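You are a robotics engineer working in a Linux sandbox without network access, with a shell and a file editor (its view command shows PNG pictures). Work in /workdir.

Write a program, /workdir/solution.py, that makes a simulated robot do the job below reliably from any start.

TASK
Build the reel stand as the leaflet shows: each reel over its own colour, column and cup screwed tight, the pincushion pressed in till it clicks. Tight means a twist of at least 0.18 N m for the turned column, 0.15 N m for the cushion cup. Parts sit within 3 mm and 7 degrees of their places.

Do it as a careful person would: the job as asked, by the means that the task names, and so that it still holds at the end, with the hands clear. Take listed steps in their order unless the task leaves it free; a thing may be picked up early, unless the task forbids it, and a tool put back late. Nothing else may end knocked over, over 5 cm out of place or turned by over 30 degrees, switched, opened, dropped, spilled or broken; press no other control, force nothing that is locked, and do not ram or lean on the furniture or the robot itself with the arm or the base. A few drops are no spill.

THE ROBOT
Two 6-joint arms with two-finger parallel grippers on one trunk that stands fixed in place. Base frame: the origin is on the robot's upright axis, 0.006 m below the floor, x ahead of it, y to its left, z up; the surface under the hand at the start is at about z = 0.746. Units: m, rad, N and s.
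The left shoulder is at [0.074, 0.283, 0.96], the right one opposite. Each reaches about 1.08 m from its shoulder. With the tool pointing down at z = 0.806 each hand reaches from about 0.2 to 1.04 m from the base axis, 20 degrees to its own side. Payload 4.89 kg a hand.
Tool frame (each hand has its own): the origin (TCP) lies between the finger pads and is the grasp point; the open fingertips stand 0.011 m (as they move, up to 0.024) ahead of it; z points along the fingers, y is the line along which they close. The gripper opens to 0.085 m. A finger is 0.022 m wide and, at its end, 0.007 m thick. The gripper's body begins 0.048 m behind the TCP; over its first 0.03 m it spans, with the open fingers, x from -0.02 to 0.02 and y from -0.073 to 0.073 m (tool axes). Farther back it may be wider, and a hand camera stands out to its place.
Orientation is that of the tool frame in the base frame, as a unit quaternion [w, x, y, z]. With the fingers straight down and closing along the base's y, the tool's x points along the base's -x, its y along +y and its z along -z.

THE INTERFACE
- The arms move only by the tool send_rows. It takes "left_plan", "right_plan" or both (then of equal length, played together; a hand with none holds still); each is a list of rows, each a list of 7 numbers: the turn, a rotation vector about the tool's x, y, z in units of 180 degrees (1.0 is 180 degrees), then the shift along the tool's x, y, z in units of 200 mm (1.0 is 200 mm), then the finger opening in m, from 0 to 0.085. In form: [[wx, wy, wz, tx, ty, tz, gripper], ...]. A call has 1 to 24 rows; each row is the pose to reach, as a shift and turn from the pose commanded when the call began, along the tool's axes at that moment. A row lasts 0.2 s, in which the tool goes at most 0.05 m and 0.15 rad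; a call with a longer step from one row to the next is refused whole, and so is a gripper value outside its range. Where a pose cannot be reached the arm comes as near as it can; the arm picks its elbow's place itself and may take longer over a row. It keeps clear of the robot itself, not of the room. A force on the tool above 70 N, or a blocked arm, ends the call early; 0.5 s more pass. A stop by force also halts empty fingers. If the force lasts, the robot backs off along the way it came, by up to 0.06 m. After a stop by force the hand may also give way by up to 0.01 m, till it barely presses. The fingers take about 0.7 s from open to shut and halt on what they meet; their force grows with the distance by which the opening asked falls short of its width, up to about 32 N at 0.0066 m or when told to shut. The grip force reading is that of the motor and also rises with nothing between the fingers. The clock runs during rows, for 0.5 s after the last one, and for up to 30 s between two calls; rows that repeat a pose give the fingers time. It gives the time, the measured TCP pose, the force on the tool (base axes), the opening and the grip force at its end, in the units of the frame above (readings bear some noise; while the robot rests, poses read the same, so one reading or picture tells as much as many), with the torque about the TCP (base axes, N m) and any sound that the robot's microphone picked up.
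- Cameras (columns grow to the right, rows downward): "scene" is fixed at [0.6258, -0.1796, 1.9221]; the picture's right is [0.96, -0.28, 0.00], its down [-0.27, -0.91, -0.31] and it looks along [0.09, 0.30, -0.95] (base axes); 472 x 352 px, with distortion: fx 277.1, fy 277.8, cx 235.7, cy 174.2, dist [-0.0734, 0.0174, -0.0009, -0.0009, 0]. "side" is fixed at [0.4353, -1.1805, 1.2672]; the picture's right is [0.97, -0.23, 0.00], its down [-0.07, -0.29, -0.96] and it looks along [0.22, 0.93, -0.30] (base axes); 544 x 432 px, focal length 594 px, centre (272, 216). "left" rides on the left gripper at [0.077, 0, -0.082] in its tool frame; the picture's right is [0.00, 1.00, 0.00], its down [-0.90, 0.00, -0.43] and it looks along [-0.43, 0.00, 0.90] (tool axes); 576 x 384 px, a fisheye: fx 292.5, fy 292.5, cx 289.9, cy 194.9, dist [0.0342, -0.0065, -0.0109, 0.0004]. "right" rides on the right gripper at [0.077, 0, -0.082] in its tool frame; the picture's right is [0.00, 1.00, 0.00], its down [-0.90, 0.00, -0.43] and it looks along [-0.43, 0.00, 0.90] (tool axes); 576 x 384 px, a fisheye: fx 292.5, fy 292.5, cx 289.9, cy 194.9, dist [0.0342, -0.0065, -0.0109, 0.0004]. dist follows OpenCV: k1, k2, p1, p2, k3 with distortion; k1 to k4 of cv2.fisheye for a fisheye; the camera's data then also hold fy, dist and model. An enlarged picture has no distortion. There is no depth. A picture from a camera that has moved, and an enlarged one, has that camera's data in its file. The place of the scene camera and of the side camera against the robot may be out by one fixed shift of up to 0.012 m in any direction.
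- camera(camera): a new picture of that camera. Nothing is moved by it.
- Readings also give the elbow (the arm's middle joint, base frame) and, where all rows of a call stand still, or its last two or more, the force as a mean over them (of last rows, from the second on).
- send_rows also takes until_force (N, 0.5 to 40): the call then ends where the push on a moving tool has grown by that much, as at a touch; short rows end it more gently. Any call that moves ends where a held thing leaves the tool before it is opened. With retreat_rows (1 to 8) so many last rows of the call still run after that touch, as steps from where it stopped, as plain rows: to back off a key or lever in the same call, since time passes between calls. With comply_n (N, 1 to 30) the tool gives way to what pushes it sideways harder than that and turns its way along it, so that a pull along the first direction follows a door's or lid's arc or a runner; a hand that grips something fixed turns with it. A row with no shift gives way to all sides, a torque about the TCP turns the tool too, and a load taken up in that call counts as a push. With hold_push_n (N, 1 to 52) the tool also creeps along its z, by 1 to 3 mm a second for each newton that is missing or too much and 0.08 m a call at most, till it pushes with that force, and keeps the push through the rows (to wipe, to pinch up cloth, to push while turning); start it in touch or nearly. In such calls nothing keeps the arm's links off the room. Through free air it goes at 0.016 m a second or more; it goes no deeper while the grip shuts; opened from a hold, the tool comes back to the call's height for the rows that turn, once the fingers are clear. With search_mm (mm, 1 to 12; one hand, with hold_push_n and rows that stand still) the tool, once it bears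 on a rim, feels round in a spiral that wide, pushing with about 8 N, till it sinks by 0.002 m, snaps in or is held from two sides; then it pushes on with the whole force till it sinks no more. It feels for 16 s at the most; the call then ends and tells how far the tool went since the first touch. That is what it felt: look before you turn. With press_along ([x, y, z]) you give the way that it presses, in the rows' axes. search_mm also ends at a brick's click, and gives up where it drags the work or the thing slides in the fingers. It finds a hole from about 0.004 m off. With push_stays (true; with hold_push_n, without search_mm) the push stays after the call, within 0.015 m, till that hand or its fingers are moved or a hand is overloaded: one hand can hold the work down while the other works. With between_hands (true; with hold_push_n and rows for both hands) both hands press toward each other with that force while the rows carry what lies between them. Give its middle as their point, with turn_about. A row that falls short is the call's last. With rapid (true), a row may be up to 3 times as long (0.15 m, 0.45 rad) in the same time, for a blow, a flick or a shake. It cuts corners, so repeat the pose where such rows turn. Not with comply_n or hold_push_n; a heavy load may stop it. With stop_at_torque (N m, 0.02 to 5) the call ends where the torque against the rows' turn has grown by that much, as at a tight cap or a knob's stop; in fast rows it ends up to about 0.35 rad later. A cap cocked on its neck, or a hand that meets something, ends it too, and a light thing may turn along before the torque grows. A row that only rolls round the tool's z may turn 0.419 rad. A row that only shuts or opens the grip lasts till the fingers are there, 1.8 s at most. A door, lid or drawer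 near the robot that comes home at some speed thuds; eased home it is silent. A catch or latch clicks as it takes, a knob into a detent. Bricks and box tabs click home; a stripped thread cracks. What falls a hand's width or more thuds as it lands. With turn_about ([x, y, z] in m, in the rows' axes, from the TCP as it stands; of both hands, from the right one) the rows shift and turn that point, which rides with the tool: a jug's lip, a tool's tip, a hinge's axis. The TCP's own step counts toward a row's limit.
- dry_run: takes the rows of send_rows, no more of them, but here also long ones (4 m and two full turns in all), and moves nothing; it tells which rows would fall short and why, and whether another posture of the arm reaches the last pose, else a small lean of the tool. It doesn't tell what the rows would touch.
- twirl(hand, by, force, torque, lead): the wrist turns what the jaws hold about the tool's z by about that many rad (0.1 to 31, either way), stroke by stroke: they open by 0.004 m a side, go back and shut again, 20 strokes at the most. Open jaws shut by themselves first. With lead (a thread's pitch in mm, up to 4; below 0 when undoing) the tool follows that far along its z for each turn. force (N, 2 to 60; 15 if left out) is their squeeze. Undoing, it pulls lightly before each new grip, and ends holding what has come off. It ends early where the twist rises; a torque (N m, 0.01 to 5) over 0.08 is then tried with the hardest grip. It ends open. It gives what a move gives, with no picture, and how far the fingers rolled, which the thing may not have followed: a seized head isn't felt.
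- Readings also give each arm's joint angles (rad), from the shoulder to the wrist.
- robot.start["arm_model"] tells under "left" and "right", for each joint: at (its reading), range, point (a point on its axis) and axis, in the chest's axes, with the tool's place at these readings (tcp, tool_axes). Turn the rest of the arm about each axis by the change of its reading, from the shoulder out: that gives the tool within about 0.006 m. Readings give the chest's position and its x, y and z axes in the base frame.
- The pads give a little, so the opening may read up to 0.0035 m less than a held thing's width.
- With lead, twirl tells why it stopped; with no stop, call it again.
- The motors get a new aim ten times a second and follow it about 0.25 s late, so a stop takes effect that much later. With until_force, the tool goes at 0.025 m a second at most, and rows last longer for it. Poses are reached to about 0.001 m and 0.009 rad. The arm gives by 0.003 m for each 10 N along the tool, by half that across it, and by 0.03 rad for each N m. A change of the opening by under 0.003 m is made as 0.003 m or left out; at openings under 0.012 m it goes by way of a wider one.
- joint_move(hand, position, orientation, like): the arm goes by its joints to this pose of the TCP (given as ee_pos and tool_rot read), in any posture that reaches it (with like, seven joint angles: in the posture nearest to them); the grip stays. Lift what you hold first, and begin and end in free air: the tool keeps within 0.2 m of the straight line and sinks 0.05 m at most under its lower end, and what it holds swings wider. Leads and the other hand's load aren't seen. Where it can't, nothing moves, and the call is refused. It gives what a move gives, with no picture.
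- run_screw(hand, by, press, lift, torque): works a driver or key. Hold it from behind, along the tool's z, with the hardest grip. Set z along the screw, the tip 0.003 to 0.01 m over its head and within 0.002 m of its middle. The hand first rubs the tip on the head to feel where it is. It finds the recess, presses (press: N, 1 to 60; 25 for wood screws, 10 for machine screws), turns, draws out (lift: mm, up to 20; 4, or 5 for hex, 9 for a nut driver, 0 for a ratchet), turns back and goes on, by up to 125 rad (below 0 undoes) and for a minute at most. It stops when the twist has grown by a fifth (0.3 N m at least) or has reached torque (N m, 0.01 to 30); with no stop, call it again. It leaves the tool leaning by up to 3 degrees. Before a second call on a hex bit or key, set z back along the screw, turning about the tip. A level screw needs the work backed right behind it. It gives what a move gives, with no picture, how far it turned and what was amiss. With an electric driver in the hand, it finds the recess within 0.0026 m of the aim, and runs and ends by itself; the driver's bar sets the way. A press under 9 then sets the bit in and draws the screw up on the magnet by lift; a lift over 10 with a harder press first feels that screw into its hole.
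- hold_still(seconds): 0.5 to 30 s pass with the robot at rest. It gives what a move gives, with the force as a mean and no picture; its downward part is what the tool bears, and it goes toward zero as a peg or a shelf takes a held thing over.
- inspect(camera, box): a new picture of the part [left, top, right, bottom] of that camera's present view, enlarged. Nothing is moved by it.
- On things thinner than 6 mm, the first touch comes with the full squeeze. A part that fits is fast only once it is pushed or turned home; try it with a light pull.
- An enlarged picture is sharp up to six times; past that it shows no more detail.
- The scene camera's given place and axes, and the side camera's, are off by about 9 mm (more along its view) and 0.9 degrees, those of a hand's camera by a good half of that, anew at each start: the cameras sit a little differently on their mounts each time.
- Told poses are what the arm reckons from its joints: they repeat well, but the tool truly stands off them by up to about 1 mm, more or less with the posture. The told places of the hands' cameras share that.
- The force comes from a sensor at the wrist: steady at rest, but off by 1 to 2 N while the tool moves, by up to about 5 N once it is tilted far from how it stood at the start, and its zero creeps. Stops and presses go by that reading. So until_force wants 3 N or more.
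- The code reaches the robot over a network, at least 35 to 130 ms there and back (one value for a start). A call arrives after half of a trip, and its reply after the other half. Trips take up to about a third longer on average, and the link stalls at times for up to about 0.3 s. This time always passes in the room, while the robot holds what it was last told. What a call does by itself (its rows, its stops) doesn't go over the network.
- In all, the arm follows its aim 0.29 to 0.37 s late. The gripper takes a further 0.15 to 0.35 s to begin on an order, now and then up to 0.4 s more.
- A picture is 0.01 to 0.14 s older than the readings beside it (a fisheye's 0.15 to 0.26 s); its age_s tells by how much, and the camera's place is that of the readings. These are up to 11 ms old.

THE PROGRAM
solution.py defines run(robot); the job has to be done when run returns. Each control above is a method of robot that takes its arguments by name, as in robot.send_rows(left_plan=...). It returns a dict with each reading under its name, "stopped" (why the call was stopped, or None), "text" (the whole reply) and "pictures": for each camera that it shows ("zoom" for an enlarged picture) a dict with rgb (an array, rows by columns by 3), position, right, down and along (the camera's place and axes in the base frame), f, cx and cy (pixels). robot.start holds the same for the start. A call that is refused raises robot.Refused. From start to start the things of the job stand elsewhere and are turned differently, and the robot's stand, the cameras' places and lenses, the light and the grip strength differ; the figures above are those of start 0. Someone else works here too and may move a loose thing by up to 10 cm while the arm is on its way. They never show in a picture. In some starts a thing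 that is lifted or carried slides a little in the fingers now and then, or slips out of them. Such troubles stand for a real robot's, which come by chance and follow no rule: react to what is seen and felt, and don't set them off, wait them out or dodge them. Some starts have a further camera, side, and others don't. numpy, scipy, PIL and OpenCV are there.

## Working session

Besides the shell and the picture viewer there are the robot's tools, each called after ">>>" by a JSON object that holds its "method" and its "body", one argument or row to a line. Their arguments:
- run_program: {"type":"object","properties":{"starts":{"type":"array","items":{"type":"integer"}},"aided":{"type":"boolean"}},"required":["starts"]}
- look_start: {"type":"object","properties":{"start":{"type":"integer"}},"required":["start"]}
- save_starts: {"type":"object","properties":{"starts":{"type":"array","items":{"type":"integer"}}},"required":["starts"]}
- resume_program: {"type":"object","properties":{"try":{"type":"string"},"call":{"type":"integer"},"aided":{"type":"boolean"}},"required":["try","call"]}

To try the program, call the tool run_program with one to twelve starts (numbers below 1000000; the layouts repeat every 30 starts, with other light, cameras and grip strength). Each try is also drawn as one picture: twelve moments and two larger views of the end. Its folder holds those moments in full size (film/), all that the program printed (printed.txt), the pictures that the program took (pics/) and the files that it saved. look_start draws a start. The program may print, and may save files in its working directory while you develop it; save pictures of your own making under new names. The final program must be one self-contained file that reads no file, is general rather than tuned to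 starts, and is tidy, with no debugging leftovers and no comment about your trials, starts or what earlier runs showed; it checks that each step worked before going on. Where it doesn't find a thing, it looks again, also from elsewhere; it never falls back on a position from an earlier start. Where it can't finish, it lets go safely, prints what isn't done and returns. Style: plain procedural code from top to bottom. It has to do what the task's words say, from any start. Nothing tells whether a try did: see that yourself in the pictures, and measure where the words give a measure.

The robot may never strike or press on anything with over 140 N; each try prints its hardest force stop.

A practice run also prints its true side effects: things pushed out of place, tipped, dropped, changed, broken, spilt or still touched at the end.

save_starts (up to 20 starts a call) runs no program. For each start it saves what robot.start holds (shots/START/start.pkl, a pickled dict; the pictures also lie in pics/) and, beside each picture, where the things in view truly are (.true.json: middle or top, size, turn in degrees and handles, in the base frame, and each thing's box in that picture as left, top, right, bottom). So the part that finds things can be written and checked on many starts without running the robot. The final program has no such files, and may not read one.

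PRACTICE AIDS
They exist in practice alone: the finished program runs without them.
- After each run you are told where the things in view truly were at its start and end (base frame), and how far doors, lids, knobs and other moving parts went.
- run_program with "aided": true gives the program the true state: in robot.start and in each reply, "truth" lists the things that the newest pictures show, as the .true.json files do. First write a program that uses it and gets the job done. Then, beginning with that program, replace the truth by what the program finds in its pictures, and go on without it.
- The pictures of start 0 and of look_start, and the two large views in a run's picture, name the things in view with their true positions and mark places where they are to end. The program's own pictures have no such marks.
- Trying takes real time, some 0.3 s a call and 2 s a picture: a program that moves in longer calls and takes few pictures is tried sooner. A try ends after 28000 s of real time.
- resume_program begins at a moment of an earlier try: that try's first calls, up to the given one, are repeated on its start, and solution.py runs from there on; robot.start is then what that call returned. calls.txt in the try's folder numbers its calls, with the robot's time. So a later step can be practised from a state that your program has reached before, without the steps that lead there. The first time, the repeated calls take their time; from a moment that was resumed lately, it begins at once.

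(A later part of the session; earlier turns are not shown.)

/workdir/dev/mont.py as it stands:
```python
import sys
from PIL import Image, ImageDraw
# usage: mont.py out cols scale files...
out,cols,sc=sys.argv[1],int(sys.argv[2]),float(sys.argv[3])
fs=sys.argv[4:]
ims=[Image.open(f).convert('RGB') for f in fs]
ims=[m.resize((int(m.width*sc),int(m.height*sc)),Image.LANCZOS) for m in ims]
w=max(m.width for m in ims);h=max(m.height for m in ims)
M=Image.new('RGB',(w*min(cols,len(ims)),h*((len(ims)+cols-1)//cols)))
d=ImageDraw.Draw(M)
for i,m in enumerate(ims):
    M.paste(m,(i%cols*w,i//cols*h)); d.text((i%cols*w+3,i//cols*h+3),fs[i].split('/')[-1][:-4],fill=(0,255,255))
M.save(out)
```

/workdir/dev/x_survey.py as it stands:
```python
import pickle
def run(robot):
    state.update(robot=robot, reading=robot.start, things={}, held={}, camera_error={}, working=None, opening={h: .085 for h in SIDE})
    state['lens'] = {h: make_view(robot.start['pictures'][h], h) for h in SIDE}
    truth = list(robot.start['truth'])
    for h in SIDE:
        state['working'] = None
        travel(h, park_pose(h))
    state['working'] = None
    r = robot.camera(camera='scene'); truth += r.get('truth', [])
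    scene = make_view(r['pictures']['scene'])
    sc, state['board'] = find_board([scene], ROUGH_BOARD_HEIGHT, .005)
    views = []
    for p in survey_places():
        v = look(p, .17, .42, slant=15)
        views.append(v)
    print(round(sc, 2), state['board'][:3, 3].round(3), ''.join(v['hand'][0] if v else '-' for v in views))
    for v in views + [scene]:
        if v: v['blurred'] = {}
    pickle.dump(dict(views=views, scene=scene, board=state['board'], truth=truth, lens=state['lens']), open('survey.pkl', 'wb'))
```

>>> {"method": "run_program", "body": {
  "starts": [2,19],
  "aided": true
}}

```text
start 2: the program ran to its end; ended at 29 s after 23 calls; force stops 0; side effects: none; picture: runs/007_start2/film.png
truly, at the start (base frame, m): iron foot middle [0.616, 0.08, 0.794], turned -133.0 degrees; brass washer middle [0.755, 0.224, 0.762], turned -115.0 degrees; reel tier middle [0.704, 0.511, 0.769], turned 103.0 degrees; button dish middle [0.604, 0.365, 0.764], turned -131.0 degrees; reel pin middle [0.805, -0.088, 0.787], turned -87.0 degrees; cotton reel middle [0.763, -0.217, 0.775], turned -97.0 degrees; reel pin middle [0.855, -0.085, 0.787], turned -87.0 degrees; cotton reel middle [0.932, -0.136, 0.765], turned 83.0 degrees; reel pin middle [0.808, -0.138, 0.787], turned -87.0 degrees; cotton reel middle [0.728, -0.164, 0.775], turned -32.0 degrees; reel pin middle [0.858, -0.135, 0.787], turned -87.0 degrees; cotton reel middle [0.846, -0.044, 0.775], turned 94.0 degrees; turned column middle [0.586, 0.27, 0.766], turned -124.0 degrees; cushion cup middle [0.559, 0.48, 0.766], turned 173.0 degrees; velvet pincushion middle [0.711, -0.428, 0.766], turned 149.0 degrees; grey work board middle [0.751, 0.064, 0.759], turned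 -87.0 degrees
truly, at the end (base frame, m): iron foot middle [0.616, 0.08, 0.794], turned -133.0 degrees; brass washer middle [0.755, 0.224, 0.762], turned -115.0 degrees; reel tier middle [0.704, 0.511, 0.769], turned 103.0 degrees; button dish middle [0.604, 0.365, 0.764], turned -131.0 degrees; reel pin middle [0.805, -0.088, 0.787], turned -87.0 degrees; cotton reel middle [0.763, -0.217, 0.775], turned -97.0 degrees; reel pin middle [0.855, -0.085, 0.787], turned -87.0 degrees; cotton reel middle [0.932, -0.136, 0.765], turned 83.0 degrees; reel pin middle [0.808, -0.138, 0.787], turned -87.0 degrees; cotton reel middle [0.728, -0.164, 0.775], turned -32.0 degrees; reel pin middle [0.858, -0.135, 0.787], turned -87.0 degrees; cotton reel middle [0.846, -0.044, 0.775], turned 94.0 degrees; turned column middle [0.586, 0.27, 0.766], turned -124.0 degrees; cushion cup middle [0.559, 0.48, 0.766], turned 173.0 degrees; velvet pincushion middle [0.711, -0.428, 0.766], turned 149.0 degrees; folded blue top middle [1.026, -0.382, 0.787], turned -85.0 degrees
0.87 [0.757 0.063 0.752] llllllllll

start 19: the program ran to its end; ended at 34 s after 24 calls; force stops 0; side effects: none; picture: runs/007_start19/film.png
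truly, at the start (base frame, m): iron foot middle [0.649, -0.158, 0.794], turned -29.0 degrees; brass washer middle [0.796, -0.113, 0.763], turned -58.0 degrees; reel tier middle [0.666, 0.172, 0.77], turned -22.0 degrees; button dish middle [0.814, -0.029, 0.765], turned 81.0 degrees; reel pin middle [0.717, -0.442, 0.787], turned -104.0 degrees; cotton reel middle [0.676, -0.657, 0.775], turned -61.0 degrees; reel pin middle [0.765, -0.454, 0.787], turned -104.0 degrees; cotton reel middle [0.621, -0.626, 0.775], turned -133.0 degrees; reel pin middle [0.705, -0.49, 0.787], turned -104.0 degrees; cotton reel middle [0.593, -0.673, 0.775], turned 60.0 degrees; reel pin middle [0.753, -0.502, 0.787], turned -104.0 degrees; cotton reel middle [0.633, -0.449, 0.775], turned 128.0 degrees; turned column middle [0.809, -0.184, 0.772], turned 90.0 degrees; cushion cup middle [0.817, 0.159, 0.766], turned -38.0 degrees; velvet pincushion middle [0.541, -0.425, 0.776], turned 105.0 degrees
truly, at the end (base frame, m): iron foot middle [0.649, -0.158, 0.794], turned -29.0 degrees; brass washer middle [0.796, -0.113, 0.763], turned -58.0 degrees; reel tier middle [0.666, 0.172, 0.77], turned -22.0 degrees; button dish middle [0.814, -0.029, 0.765], turned 81.0 degrees; reel pin middle [0.717, -0.442, 0.787], turned -104.0 degrees; cotton reel middle [0.676, -0.657, 0.775], turned -61.0 degrees; reel pin middle [0.765, -0.454, 0.787], turned -104.0 degrees; cotton reel middle [0.621, -0.626, 0.775], turned -133.0 degrees; reel pin middle [0.705, -0.49, 0.787], turned -104.0 degrees; cotton reel middle [0.593, -0.673, 0.775], turned 60.0 degrees; reel pin middle [0.753, -0.502, 0.787], turned -104.0 degrees; cotton reel middle [0.633, -0.449, 0.775], turned 128.0 degrees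; turned column middle [0.809, -0.184, 0.772], turned 90.0 degrees; cushion cup middle [0.817, 0.159, 0.766], turned -38.0 degrees; velvet pincushion middle [0.541, -0.425, 0.776], turned 105.0 degrees; folded blue top middle [0.841, -0.788, 0.787], turned -103.0 degrees
0.93 [ 0.737 -0.26   0.752] llllllrrrr
```

```bash
cd /workdir; ls -d runs/*; python3 dev/mont.py pics/a.png 10 .33 runs/*_start2/pics/*zoom.png runs/*_start19/pics/*zoom.png
```

```text
runs/003_start0
runs/004_start0
runs/005_start8
runs/006_start8
runs/007_start19
runs/007_start2
```

View /workdir/pics/a.png

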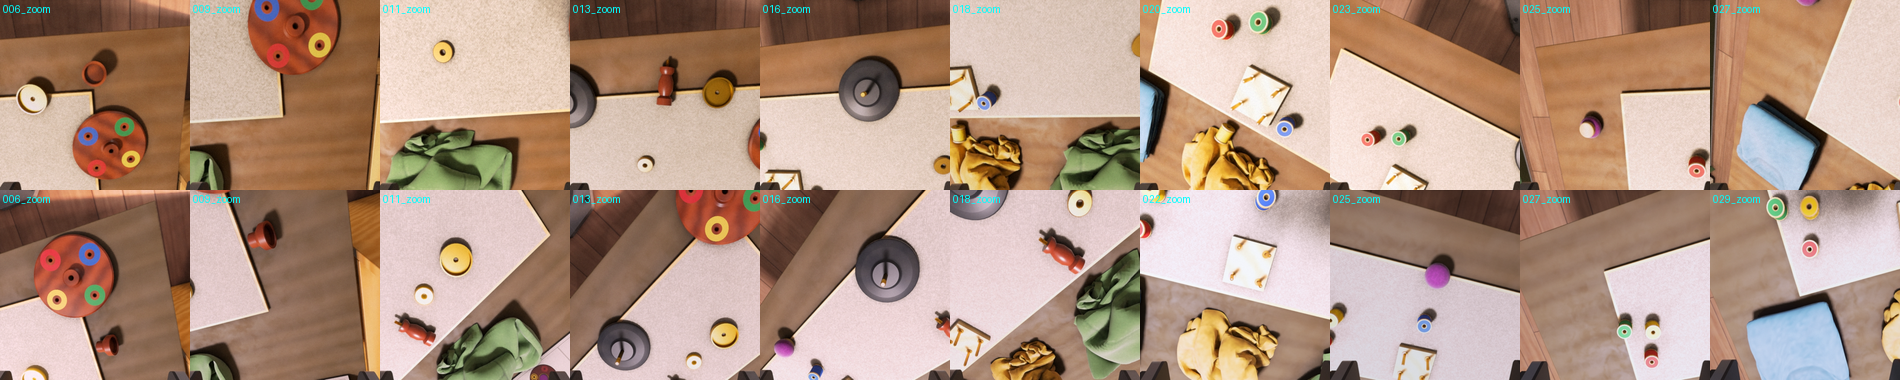

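```bash
cd /workdir; sed -i 's/slant=15/slant=24/' dev/x_survey.py; cat dev/p0_shapes.py dev/p1_arms.py dev/p2_pictures.py dev/x_survey.py > solution.py
```

```text
(no output)
```

>>> {"method": "run_program", "body": {
  "starts": [31,33,5,6,9,13,15,26,28,29],
  "aided": true
}}

```text
start 31: the program ran to its end; ended at 29 s after 23 calls; force stops 0; side effects: none; picture: runs/008_start31/film.png
truly, at the start (base frame, m): iron foot middle [0.752, -0.014, 0.776], turned -96.0 degrees; brass washer middle [0.796, 0.165, 0.744], turned 133.0 degrees; reel tier middle [0.725, 0.455, 0.751], turned 90.0 degrees; button dish middle [0.6, 0.26, 0.736], turned 100.0 degrees; reel pin middle [0.813, -0.149, 0.769], turned -91.0 degrees; cotton reel middle [0.878, -0.246, 0.757], turned -126.0 degrees; reel pin middle [0.863, -0.151, 0.769], turned -91.0 degrees; cotton reel middle [0.759, -0.244, 0.757], turned -168.0 degrees; reel pin middle [0.811, -0.199, 0.769], turned -91.0 degrees; cotton reel middle [0.632, -0.217, 0.757], turned -31.0 degrees; reel pin middle [0.861, -0.201, 0.769], turned -91.0 degrees; cotton reel middle [0.649, -0.445, 0.745], turned -10.0 degrees; turned column middle [0.879, -0.084, 0.754], turned -102.0 degrees; cushion cup middle [0.629, 0.34, 0.748], turned 12.0 degrees; velvet pincushion middle [0.599, -0.057, 0.751], turned 99.0 degrees; grey work board middle [0.772, 0.007, 0.741], turned -91.0 degrees
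truly, at the end (base frame, m): iron foot middle [0.752, -0.014, 0.776], turned -96.0 degrees; brass washer middle [0.796, 0.165, 0.744], turned 133.0 degrees; reel tier middle [0.725, 0.455, 0.751], turned 90.0 degrees; button dish middle [0.6, 0.26, 0.736], turned 100.0 degrees; reel pin middle [0.813, -0.149, 0.769], turned -91.0 degrees; cotton reel middle [0.878, -0.246, 0.757], turned -126.0 degrees; reel pin middle [0.863, -0.151, 0.769], turned -91.0 degrees; cotton reel middle [0.759, -0.244, 0.757], turned -168.0 degrees; reel pin middle [0.811, -0.199, 0.769], turned -91.0 degrees; cotton reel middle [0.632, -0.217, 0.757], turned -31.0 degrees; reel pin middle [0.861, -0.201, 0.769], turned -91.0 degrees; cotton reel middle [0.649, -0.445, 0.745], turned -10.0 degrees; turned column middle [0.879, -0.084, 0.754], turned -102.0 degrees; cushion cup middle [0.629, 0.34, 0.748], turned 12.0 degrees; velvet pincushion middle [0.599, -0.057, 0.751], turned 99.0 degrees; grey work board middle [0.772, 0.007, 0.741], turned -91.0 degrees
0.74 [0.77  0.014 0.752] llllllllll

start 33: the program ran to its end; ended at 36 s after 24 calls; force stops 0; side effects: none; picture: runs/008_start33/film.png
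truly, at the start (base frame, m): iron foot middle [0.63, -0.119, 0.776], turned 169.0 degrees; brass washer middle [0.666, 0.011, 0.746], turned 86.0 degrees; reel tier middle [0.889, 0.18, 0.755], turned 63.0 degrees; button dish middle [0.899, 0.033, 0.748], turned 87.0 degrees; reel pin middle [0.784, -0.351, 0.77], turned -99.0 degrees; cotton reel middle [0.751, -0.575, 0.758], turned -1.0 degrees; reel pin middle [0.834, -0.359, 0.77], turned -99.0 degrees; cotton reel middle [0.884, -0.267, 0.758], turned 57.0 degrees; reel pin middle [0.776, -0.401, 0.77], turned -99.0 degrees; cotton reel middle [0.665, -0.587, 0.758], turned 102.0 degrees; reel pin middle [0.826, -0.409, 0.77], turned -99.0 degrees; cotton reel middle [0.726, -0.382, 0.758], turned -71.0 degrees; turned column middle [0.899, -0.157, 0.755], turned -173.0 degrees; cushion cup middle [0.637, 0.125, 0.749], turned -23.0 degrees; velvet pincushion middle [0.659, -0.3, 0.759], turned -27.0 degrees; grey work board middle [0.765, -0.191, 0.742], turned -99.0 degrees
truly, at the end (base frame, m): iron foot middle [0.63, -0.119, 0.776], turned 169.0 degrees; brass washer middle [0.666, 0.011, 0.746], turned 86.0 degrees; reel tier middle [0.889, 0.18, 0.755], turned 63.0 degrees; button dish middle [0.899, 0.033, 0.748], turned 87.0 degrees; reel pin middle [0.784, -0.351, 0.77], turned -99.0 degrees; cotton reel middle [0.751, -0.575, 0.758], turned -1.0 degrees; reel pin middle [0.834, -0.359, 0.77], turned -99.0 degrees; cotton reel middle [0.884, -0.267, 0.758], turned 57.0 degrees; reel pin middle [0.776, -0.401, 0.77], turned -99.0 degrees; cotton reel middle [0.665, -0.587, 0.758], turned 102.0 degrees; reel pin middle [0.826, -0.409, 0.77], turned -99.0 degrees; cotton reel middle [0.726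, -0.382, 0.758], turned -71.0 degrees; turned column middle [0.899, -0.157, 0.755], turned -173.0 degrees; cushion cup middle [0.637, 0.125, 0.749], turned -23.0 degrees; velvet pincushion middle [0.659, -0.3, 0.759], turned -27.0 degrees; folded blue top middle [0.937, -0.686, 0.77], turned -98.0 degrees
0.72 [ 0.753 -0.206  0.752] lllllllllr

start 5: the program ran to its end; ended at 32 s after 23 calls; force stops 0; side effects: none; picture: runs/008_start5/film.png
truly, at the start (base frame, m): iron foot middle [0.703, -0.084, 0.788], turned 70.0 degrees; brass washer middle [0.834, 0.151, 0.757], turned -54.0 degrees; reel tier middle [0.887, 0.27, 0.767], turned -98.0 degrees; button dish middle [0.749, 0.387, 0.759], turned -61.0 degrees; reel pin middle [0.831, -0.192, 0.781], turned -98.0 degrees; cotton reel middle [0.749, -0.388, 0.77], turned -40.0 degrees; reel pin middle [0.88, -0.198, 0.781], turned -98.0 degrees; cotton reel middle [0.643, -0.339, 0.77], turned 5.0 degrees; reel pin middle [0.824, -0.241, 0.781], turned -98.0 degrees; cotton reel middle [0.593, -0.394, 0.757], turned 81.0 degrees; reel pin middle [0.874, -0.248, 0.781], turned -98.0 degrees; cotton reel middle [0.946, -0.276, 0.76], turned 100.0 degrees; turned column middle [0.942, -0.181, 0.756], turned -16.0 degrees; cushion cup middle [0.674, 0.314, 0.761], turned -47.0 degrees; velvet pincushion middle [0.8, -0.316, 0.77], turned 35.0 degrees; grey work board middle [0.807, -0.032, 0.754], turned -98.0 degrees
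truly, at the end (base frame, m): iron foot middle [0.703, -0.084, 0.788], turned 70.0 degrees; brass washer middle [0.834, 0.151, 0.757], turned -54.0 degrees; reel tier middle [0.887, 0.27, 0.767], turned -98.0 degrees; button dish middle [0.749, 0.387, 0.759], turned -61.0 degrees; reel pin middle [0.831, -0.192, 0.781], turned -98.0 degrees; cotton reel middle [0.749, -0.388, 0.77], turned -40.0 degrees; reel pin middle [0.88, -0.198, 0.781], turned -98.0 degrees; cotton reel middle [0.643, -0.339, 0.77], turned 5.0 degrees; reel pin middle [0.824, -0.241, 0.781], turned -98.0 degrees; cotton reel middle [0.593, -0.394, 0.757], turned 81.0 degrees; reel pin middle [0.874, -0.248, 0.781], turned -98.0 degrees; cotton reel middle [0.946, -0.276, 0.76], turned 100.0 degrees; turned column middle [0.942, -0.181, 0.756], turned -16.0 degrees; cushion cup middle [0.674, 0.314, 0.761], turned -47.0 degrees; velvet pincushion middle [0.8, -0.316, 0.77], turned 35.0 degrees; folded blue top middle [0.993, -0.522, 0.782], turned -96.0 degrees
0.92 [ 0.81  -0.052  0.752] llllllllll

start 6: the program ran to its end; ended at 29 s after 23 calls; force stops 0; side effects: none; picture: runs/008_start6/film.png
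truly, at the start (base frame, m): iron foot middle [0.694, 0.328, 0.791], turned 95.0 degrees; brass washer middle [0.575, 0.539, 0.76], turned 21.0 degrees; reel tier middle [0.58, 0.764, 0.77], turned 32.0 degrees; button dish middle [0.408, 0.575, 0.752], turned -60.0 degrees; reel pin middle [0.855, 0.301, 0.784], turned -56.0 degrees; cotton reel middle [0.905, 0.027, 0.773], turned -148.0 degrees; reel pin middle [0.897, 0.328, 0.784], turned -56.0 degrees; cotton reel middle [0.878, 0.074, 0.773], turned -84.0 degrees; reel pin middle [0.883, 0.259, 0.784], turned -56.0 degrees; cotton reel middle [0.727, 0.214, 0.773], turned -136.0 degrees; reel pin middle [0.925, 0.287, 0.784], turned -56.0 degrees; cotton reel middle [0.939, 0.105, 0.773], turned -73.0 degrees; turned column middle [0.755, 0.559, 0.769], turned -106.0 degrees; cushion cup middle [0.412, 0.695, 0.774], turned 108.0 degrees; velvet pincushion middle [0.714, 0.12, 0.766], turned -3.0 degrees
truly, at the end (base frame, m): iron foot middle [0.694, 0.328, 0.791], turned 95.0 degrees; brass washer middle [0.575, 0.539, 0.76], turned 21.0 degrees; reel tier middle [0.58, 0.764, 0.77], turned 32.0 degrees; button dish middle [0.408, 0.575, 0.752], turned -60.0 degrees; reel pin middle [0.855, 0.301, 0.784], turned -56.0 degrees; cotton reel middle [0.905, 0.027, 0.773], turned -148.0 degrees; reel pin middle [0.897, 0.328, 0.784], turned -56.0 degrees; cotton reel middle [0.878, 0.074, 0.773], turned -84.0 degrees; reel pin middle [0.883, 0.259, 0.784], turned -56.0 degrees; cotton reel middle [0.727, 0.214, 0.773], turned -136.0 degrees; reel pin middle [0.925, 0.287, 0.784], turned -56.0 degrees; cotton reel middle [0.939, 0.105, 0.773], turned -73.0 degrees; turned column middle [0.755, 0.559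, 0.769], turned -106.0 degrees; cushion cup middle [0.412, 0.695, 0.774], turned 108.0 degrees; velvet pincushion middle [0.714, 0.12, 0.766], turned -3.0 degrees; folded blue top middle [1.195, 0.16, 0.785], turned -55.0 degrees
0.71 [0.737 0.393 0.752] llllllllll

start 9: the program ran to its end; ended at 29 s after 23 calls; force stops 0; side effects: none; picture: runs/008_start9/film.png
truly, at the start (base frame, m): iron foot middle [0.781, 0.295, 0.795], turned 101.0 degrees; brass washer middle [0.714, 0.41, 0.764], turned -83.0 degrees; reel tier middle [0.722, 0.576, 0.773], turned -77.0 degrees; button dish middle [0.489, 0.617, 0.756], turned -66.0 degrees; reel pin middle [0.832, 0.125, 0.788], turned -77.0 degrees; cotton reel middle [0.962, 0.048, 0.764], turned -79.0 degrees; reel pin middle [0.881, 0.136, 0.788], turned -77.0 degrees; cotton reel middle [0.883, 0.037, 0.776], turned -5.0 degrees; reel pin middle [0.843, 0.076, 0.788], turned -77.0 degrees; cotton reel middle [0.836, -0.102, 0.776], turned 113.0 degrees; reel pin middle [0.892, 0.087, 0.788], turned -77.0 degrees; cotton reel middle [0.775, -0.111, 0.776], turned 135.0 degrees; turned column middle [0.926, 0.197, 0.769], turned -89.0 degrees; cushion cup middle [0.672, 0.69, 0.767], turned -74.0 degrees; velvet pincushion middle [0.661, -0.088, 0.77], turned 106.0 degrees; grey work board middle [0.753, 0.265, 0.76], turned -77.0 degrees
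truly, at the end (base frame, m): iron foot middle [0.781, 0.295, 0.795], turned 101.0 degrees; brass washer middle [0.714, 0.41, 0.764], turned -83.0 degrees; reel tier middle [0.722, 0.576, 0.773], turned -77.0 degrees; button dish middle [0.489, 0.617, 0.756], turned -66.0 degrees; reel pin middle [0.832, 0.125, 0.788], turned -77.0 degrees; cotton reel middle [0.962, 0.048, 0.764], turned -79.0 degrees; reel pin middle [0.881, 0.136, 0.788], turned -77.0 degrees; cotton reel middle [0.883, 0.037, 0.776], turned -5.0 degrees; reel pin middle [0.843, 0.076, 0.788], turned -77.0 degrees; cotton reel middle [0.836, -0.102, 0.776], turned 113.0 degrees; reel pin middle [0.892, 0.087, 0.788], turned -77.0 degrees; cotton reel middle [0.775, -0.111, 0.776], turned 135.0 degrees; turned column middle [0.926, 0.197, 0.769], turned -89.0 degrees; cushion cup middle [0.672, 0.69, 0.767], turned -74.0 degrees; velvet pincushion middle [0.661, -0.088, 0.77], turned 106.0 degrees; folded blue top middle [1.1, -0.127, 0.788], turned -76.0 degrees
0.92 [0.742 0.261 0.752] llllllllll

start 13: the program ran to its end; ended at 31 s after 23 calls; force stops 0; side effects: none; picture: runs/008_start13/film.png
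truly, at the start (base frame, m): iron foot middle [0.69, 0.077, 0.787], turned -3.0 degrees; brass washer middle [0.589, -0.065, 0.752], turned 69.0 degrees; reel tier middle [0.867, 0.394, 0.766], turned 72.0 degrees; button dish middle [0.667, 0.366, 0.753], turned -135.0 degrees; reel pin middle [0.77, -0.138, 0.78], turned -101.0 degrees; cotton reel middle [0.62, -0.125, 0.769], turned 140.0 degrees; reel pin middle [0.819, -0.148, 0.78], turned -101.0 degrees; cotton reel middle [0.618, -0.208, 0.769], turned -87.0 degrees; reel pin middle [0.76, -0.187, 0.78], turned -101.0 degrees; cotton reel middle [0.621, -0.372, 0.769], turned -80.0 degrees; reel pin middle [0.809, -0.197, 0.78], turned -101.0 degrees; cotton reel middle [0.755, -0.09, 0.769], turned -77.0 degrees; turned column middle [0.757, 0.178, 0.765], turned -52.0 degrees; cushion cup middle [0.753, 0.47, 0.76], turned 92.0 degrees; velvet pincushion middle [0.527, -0.247, 0.762], turned 27.0 degrees
truly, at the end (base frame, m): iron foot middle [0.69, 0.077, 0.787], turned -3.0 degrees; brass washer middle [0.589, -0.065, 0.752], turned 69.0 degrees; reel tier middle [0.867, 0.394, 0.766], turned 72.0 degrees; button dish middle [0.667, 0.366, 0.753], turned -135.0 degrees; reel pin middle [0.77, -0.138, 0.78], turned -101.0 degrees; cotton reel middle [0.62, -0.125, 0.769], turned 140.0 degrees; reel pin middle [0.819, -0.148, 0.78], turned -101.0 degrees; cotton reel middle [0.618, -0.208, 0.769], turned -87.0 degrees; reel pin middle [0.76, -0.187, 0.78], turned -101.0 degrees; cotton reel middle [0.621, -0.372, 0.769], turned -80.0 degrees; reel pin middle [0.809, -0.197, 0.78], turned -101.0 degrees; cotton reel middle [0.755, -0.09, 0.769], turned -77.0 degrees; turned column middle [0.757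, 0.178, 0.765], turned -52.0 degrees; cushion cup middle [0.753, 0.47, 0.76], turned 92.0 degrees; velvet pincushion middle [0.527, -0.247, 0.762], turned 27.0 degrees; yellow long-sleeved top middle [0.977, -0.201, 0.771], its own corners (two of the hem, then the upper outer ends) [[0.928, -0.273, 0.743], [0.914, -0.127, 0.745], [0.991, -0.107, 0.752], [0.998, -0.202, 0.745]], the middle of its top edge [1.022, -0.182, 0.766], 17% lying open
0.79 [0.757 0.03  0.752] llllllllll

start 15: the program ran to its end; ended at 32 s after 23 calls; force stops 0; side effects: none; picture: runs/008_start15/film.png
truly, at the start (base frame, m): iron foot middle [0.818, -0.11, 0.789], turned 138.0 degrees; brass washer middle [0.649, 0.133, 0.756], turned 77.0 degrees; reel tier middle [0.845, 0.294, 0.767], turned -79.0 degrees; button dish middle [0.705, 0.317, 0.76], turned 82.0 degrees; reel pin middle [0.822, -0.231, 0.782], turned -92.0 degrees; cotton reel middle [0.764, -0.254, 0.77], turned -143.0 degrees; reel pin middle [0.872, -0.233, 0.782], turned -92.0 degrees; cotton reel middle [0.84, -0.403, 0.77], turned -80.0 degrees; reel pin middle [0.821, -0.281, 0.782], turned -92.0 degrees; cotton reel middle [0.623, -0.291, 0.76], turned -175.0 degrees; reel pin middle [0.871, -0.283, 0.782], turned -92.0 degrees; cotton reel middle [0.629, -0.183, 0.76], turned -25.0 degrees; turned column middle [0.909, 0.069, 0.767], turned -135.0 degrees; cushion cup middle [0.619, 0.291, 0.761], turned -3.0 degrees; velvet pincushion middle [0.563, -0.457, 0.761], turned 76.0 degrees; grey work board middle [0.782, -0.075, 0.754], turned -92.0 degrees
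truly, at the end (base frame, m): iron foot middle [0.818, -0.11, 0.789], turned 138.0 degrees; brass washer middle [0.649, 0.133, 0.756], turned 77.0 degrees; reel tier middle [0.845, 0.294, 0.767], turned -79.0 degrees; button dish middle [0.705, 0.317, 0.76], turned 82.0 degrees; reel pin middle [0.822, -0.231, 0.782], turned -92.0 degrees; cotton reel middle [0.764, -0.254, 0.77], turned -143.0 degrees; reel pin middle [0.872, -0.233, 0.782], turned -92.0 degrees; cotton reel middle [0.84, -0.403, 0.77], turned -80.0 degrees; reel pin middle [0.821, -0.281, 0.782], turned -92.0 degrees; cotton reel middle [0.623, -0.291, 0.76], turned -175.0 degrees; reel pin middle [0.871, -0.283, 0.782], turned -92.0 degrees; cotton reel middle [0.629, -0.183, 0.76], turned -25.0 degrees; turned column middle [0.909, 0.069, 0.767], turned -135.0 degrees; cushion cup middle [0.619, 0.291, 0.761], turned -3.0 degrees; velvet pincushion middle [0.563, -0.457, 0.761], turned 76.0 degrees; grey work board middle [0.782, -0.075, 0.754], turned -92.0 degrees
0.86 [ 0.763 -0.067  0.752] llllllllll

start 26: the program ran to its end; ended at 28 s after 23 calls; force stops 0; side effects: none; picture: runs/008_start26/film.png
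truly, at the start (base frame, m): iron foot middle [0.704, -0.121, 0.786], turned 151.0 degrees; brass washer middle [0.647, 0.078, 0.753], turned -73.0 degrees; reel tier middle [0.873, 0.215, 0.764], turned 164.0 degrees; button dish middle [0.71, 0.17, 0.757], turned 102.0 degrees; reel pin middle [0.756, -0.26, 0.779], turned -103.0 degrees; cotton reel middle [0.58, -0.47, 0.767], turned -141.0 degrees; reel pin middle [0.805, -0.271, 0.779], turned -103.0 degrees; cotton reel middle [0.707, -0.252, 0.767], turned 166.0 degrees; reel pin middle [0.744, -0.308, 0.779], turned -103.0 degrees; cotton reel middle [0.676, -0.369, 0.767], turned 120.0 degrees; reel pin middle [0.793, -0.32, 0.779], turned -103.0 degrees; cotton reel middle [0.71, -0.555, 0.755], turned -17.0 degrees; turned column middle [0.869, 0.092, 0.764], turned 30.0 degrees; cushion cup middle [0.711, 0.372, 0.757], turned 30.0 degrees; velvet pincushion middle [0.556, -0.36, 0.768], turned -136.0 degrees; folded blue top middle [0.884, -0.604, 0.779], turned -102.0 degrees
truly, at the end (base frame, m): iron foot middle [0.704, -0.121, 0.786], turned 151.0 degrees; brass washer middle [0.647, 0.078, 0.753], turned -73.0 degrees; reel tier middle [0.873, 0.215, 0.764], turned 164.0 degrees; button dish middle [0.71, 0.17, 0.757], turned 102.0 degrees; reel pin middle [0.756, -0.26, 0.779], turned -103.0 degrees; cotton reel middle [0.58, -0.47, 0.767], turned -141.0 degrees; reel pin middle [0.805, -0.271, 0.779], turned -103.0 degrees; cotton reel middle [0.707, -0.252, 0.767], turned 166.0 degrees; reel pin middle [0.744, -0.308, 0.779], turned -103.0 degrees; cotton reel middle [0.676, -0.369, 0.767], turned 120.0 degrees; reel pin middle [0.793, -0.32, 0.779], turned -103.0 degrees; cotton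 reel middle [0.71, -0.555, 0.755], turned -17.0 degrees; turned column middle [0.869, 0.092, 0.764], turned 30.0 degrees; cushion cup middle [0.711, 0.372, 0.757], turned 30.0 degrees; velvet pincushion middle [0.556, -0.36, 0.768], turned -136.0 degrees; grey work board middle [0.748, -0.099, 0.751], turned -103.0 degrees
0.89 [ 0.745 -0.093  0.752] llllllllll

start 28: the program ran to its end; ended at 36 s after 24 calls; force stops 0; side effects: none; picture: runs/008_start28/film.png
truly, at the start (base frame, m): iron foot middle [0.723, 0.002, 0.777], turned 42.0 degrees; brass washer middle [0.8, 0.182, 0.746], turned 91.0 degrees; reel tier middle [0.813, 0.428, 0.755], turned -176.0 degrees; button dish middle [0.723, 0.229, 0.748], turned -5.0 degrees; reel pin middle [0.87, -0.151, 0.771], turned -87.0 degrees; cotton reel middle [0.816, -0.449, 0.747], turned 178.0 degrees; reel pin middle [0.92, -0.148, 0.771], turned -87.0 degrees; cotton reel middle [0.923, -0.263, 0.759], turned -43.0 degrees; reel pin middle [0.873, -0.201, 0.771], turned -87.0 degrees; cotton reel middle [0.797, -0.228, 0.759], turned -142.0 degrees; reel pin middle [0.923, -0.198, 0.771], turned -87.0 degrees; cotton reel middle [0.688, -0.405, 0.749], turned -37.0 degrees; turned column middle [0.899, -0.114, 0.755], turned -171.0 degrees; cushion cup middle [0.648, 0.271, 0.75], turned 71.0 degrees; velvet pincushion middle [0.678, -0.305, 0.753], turned -60.0 degrees
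truly, at the end (base frame, m): iron foot middle [0.723, 0.002, 0.777], turned 42.0 degrees; brass washer middle [0.8, 0.182, 0.746], turned 91.0 degrees; reel tier middle [0.813, 0.428, 0.755], turned -176.0 degrees; button dish middle [0.723, 0.229, 0.748], turned -5.0 degrees; reel pin middle [0.87, -0.151, 0.771], turned -87.0 degrees; cotton reel middle [0.816, -0.449, 0.747], turned 178.0 degrees; reel pin middle [0.92, -0.148, 0.771], turned -87.0 degrees; cotton reel middle [0.923, -0.263, 0.759], turned -43.0 degrees; reel pin middle [0.873, -0.201, 0.771], turned -87.0 degrees; cotton reel middle [0.797, -0.228, 0.759], turned -142.0 degrees; reel pin middle [0.923, -0.198, 0.771], turned -87.0 degrees; cotton reel middle [0.688, -0.405, 0.749], turned -37.0 degrees; turned column middle [0.899, -0.114, 0.755], turned -171.0 degrees; cushion cup middle [0.648, 0.271, 0.75], turned 71.0 degrees; velvet pincushion middle [0.678, -0.305, 0.753], turned -60.0 degrees; folded blue top middle [1.09, -0.445, 0.771], turned -86.0 degrees
0.75 [ 0.816 -0.016  0.752] lllllllllr

start 29: the program ran to its end; ended at 30 s after 23 calls; force stops 0; side effects: none; picture: runs/008_start29/film.png
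truly, at the start (base frame, m): iron foot middle [0.493, 0.116, 0.791], turned 67.0 degrees; brass washer middle [0.731, 0.246, 0.761], turned 103.0 degrees; reel tier middle [0.796, 0.405, 0.771], turned 76.0 degrees; button dish middle [0.611, 0.381, 0.763], turned 49.0 degrees; reel pin middle [0.637, -0.088, 0.786], turned -105.0 degrees; cotton reel middle [0.552, -0.229, 0.774], turned -154.0 degrees; reel pin middle [0.685, -0.101, 0.786], turned -105.0 degrees; cotton reel middle [0.403, -0.319, 0.768], turned 91.0 degrees; reel pin middle [0.624, -0.137, 0.786], turned -105.0 degrees; cotton reel middle [0.58, -0.382, 0.762], turned -14.0 degrees; reel pin middle [0.673, -0.149, 0.786], turned -105.0 degrees; cotton reel middle [0.734, -0.209, 0.762], turned 72.0 degrees; turned column middle [0.822, 0.198, 0.765], turned 5.0 degrees; cushion cup middle [0.687, 0.516, 0.765], turned 136.0 degrees; velvet pincushion middle [0.508, -0.312, 0.775], turned -19.0 degrees; yellow long-sleeved top middle [0.841, -0.163, 0.776], its own corners (two of the hem, then the upper outer ends) [[0.788, -0.232, 0.749], [0.782, -0.085, 0.751], [0.86, -0.069, 0.757], [0.862, -0.165, 0.75]], the middle of its top edge [0.886, -0.146, 0.771], 17% lying open
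truly, at the end (base frame, m): iron foot middle [0.493, 0.116, 0.791], turned 67.0 degrees; brass washer middle [0.731, 0.246, 0.761], turned 103.0 degrees; reel tier middle [0.796, 0.405, 0.771], turned 76.0 degrees; button dish middle [0.611, 0.381, 0.763], turned 49.0 degrees; reel pin middle [0.637, -0.088, 0.786], turned -105.0 degrees; cotton reel middle [0.552, -0.229, 0.774], turned -154.0 degrees; reel pin middle [0.685, -0.101, 0.786], turned -105.0 degrees; cotton reel middle [0.403, -0.319, 0.768], turned 91.0 degrees; reel pin middle [0.624, -0.137, 0.786], turned -105.0 degrees; cotton reel middle [0.58, -0.382, 0.762], turned -14.0 degrees; reel pin middle [0.673, -0.149, 0.786], turned -105.0 degrees; cotton reel middle [0.734, -0.209, 0.762], turned 72.0 degrees; turned column middle [0.822, 0.198, 0.765], turned 5.0 degrees; cushion cup middle [0.687, 0.516, 0.765], turned 136.0 degrees; velvet pincushion middle [0.508, -0.312, 0.775], turned -19.0 degrees; folded blue top middle [0.758, -0.435, 0.786], turned -103.0 degrees
0.78 [0.644 0.086 0.752] llllllllll
```

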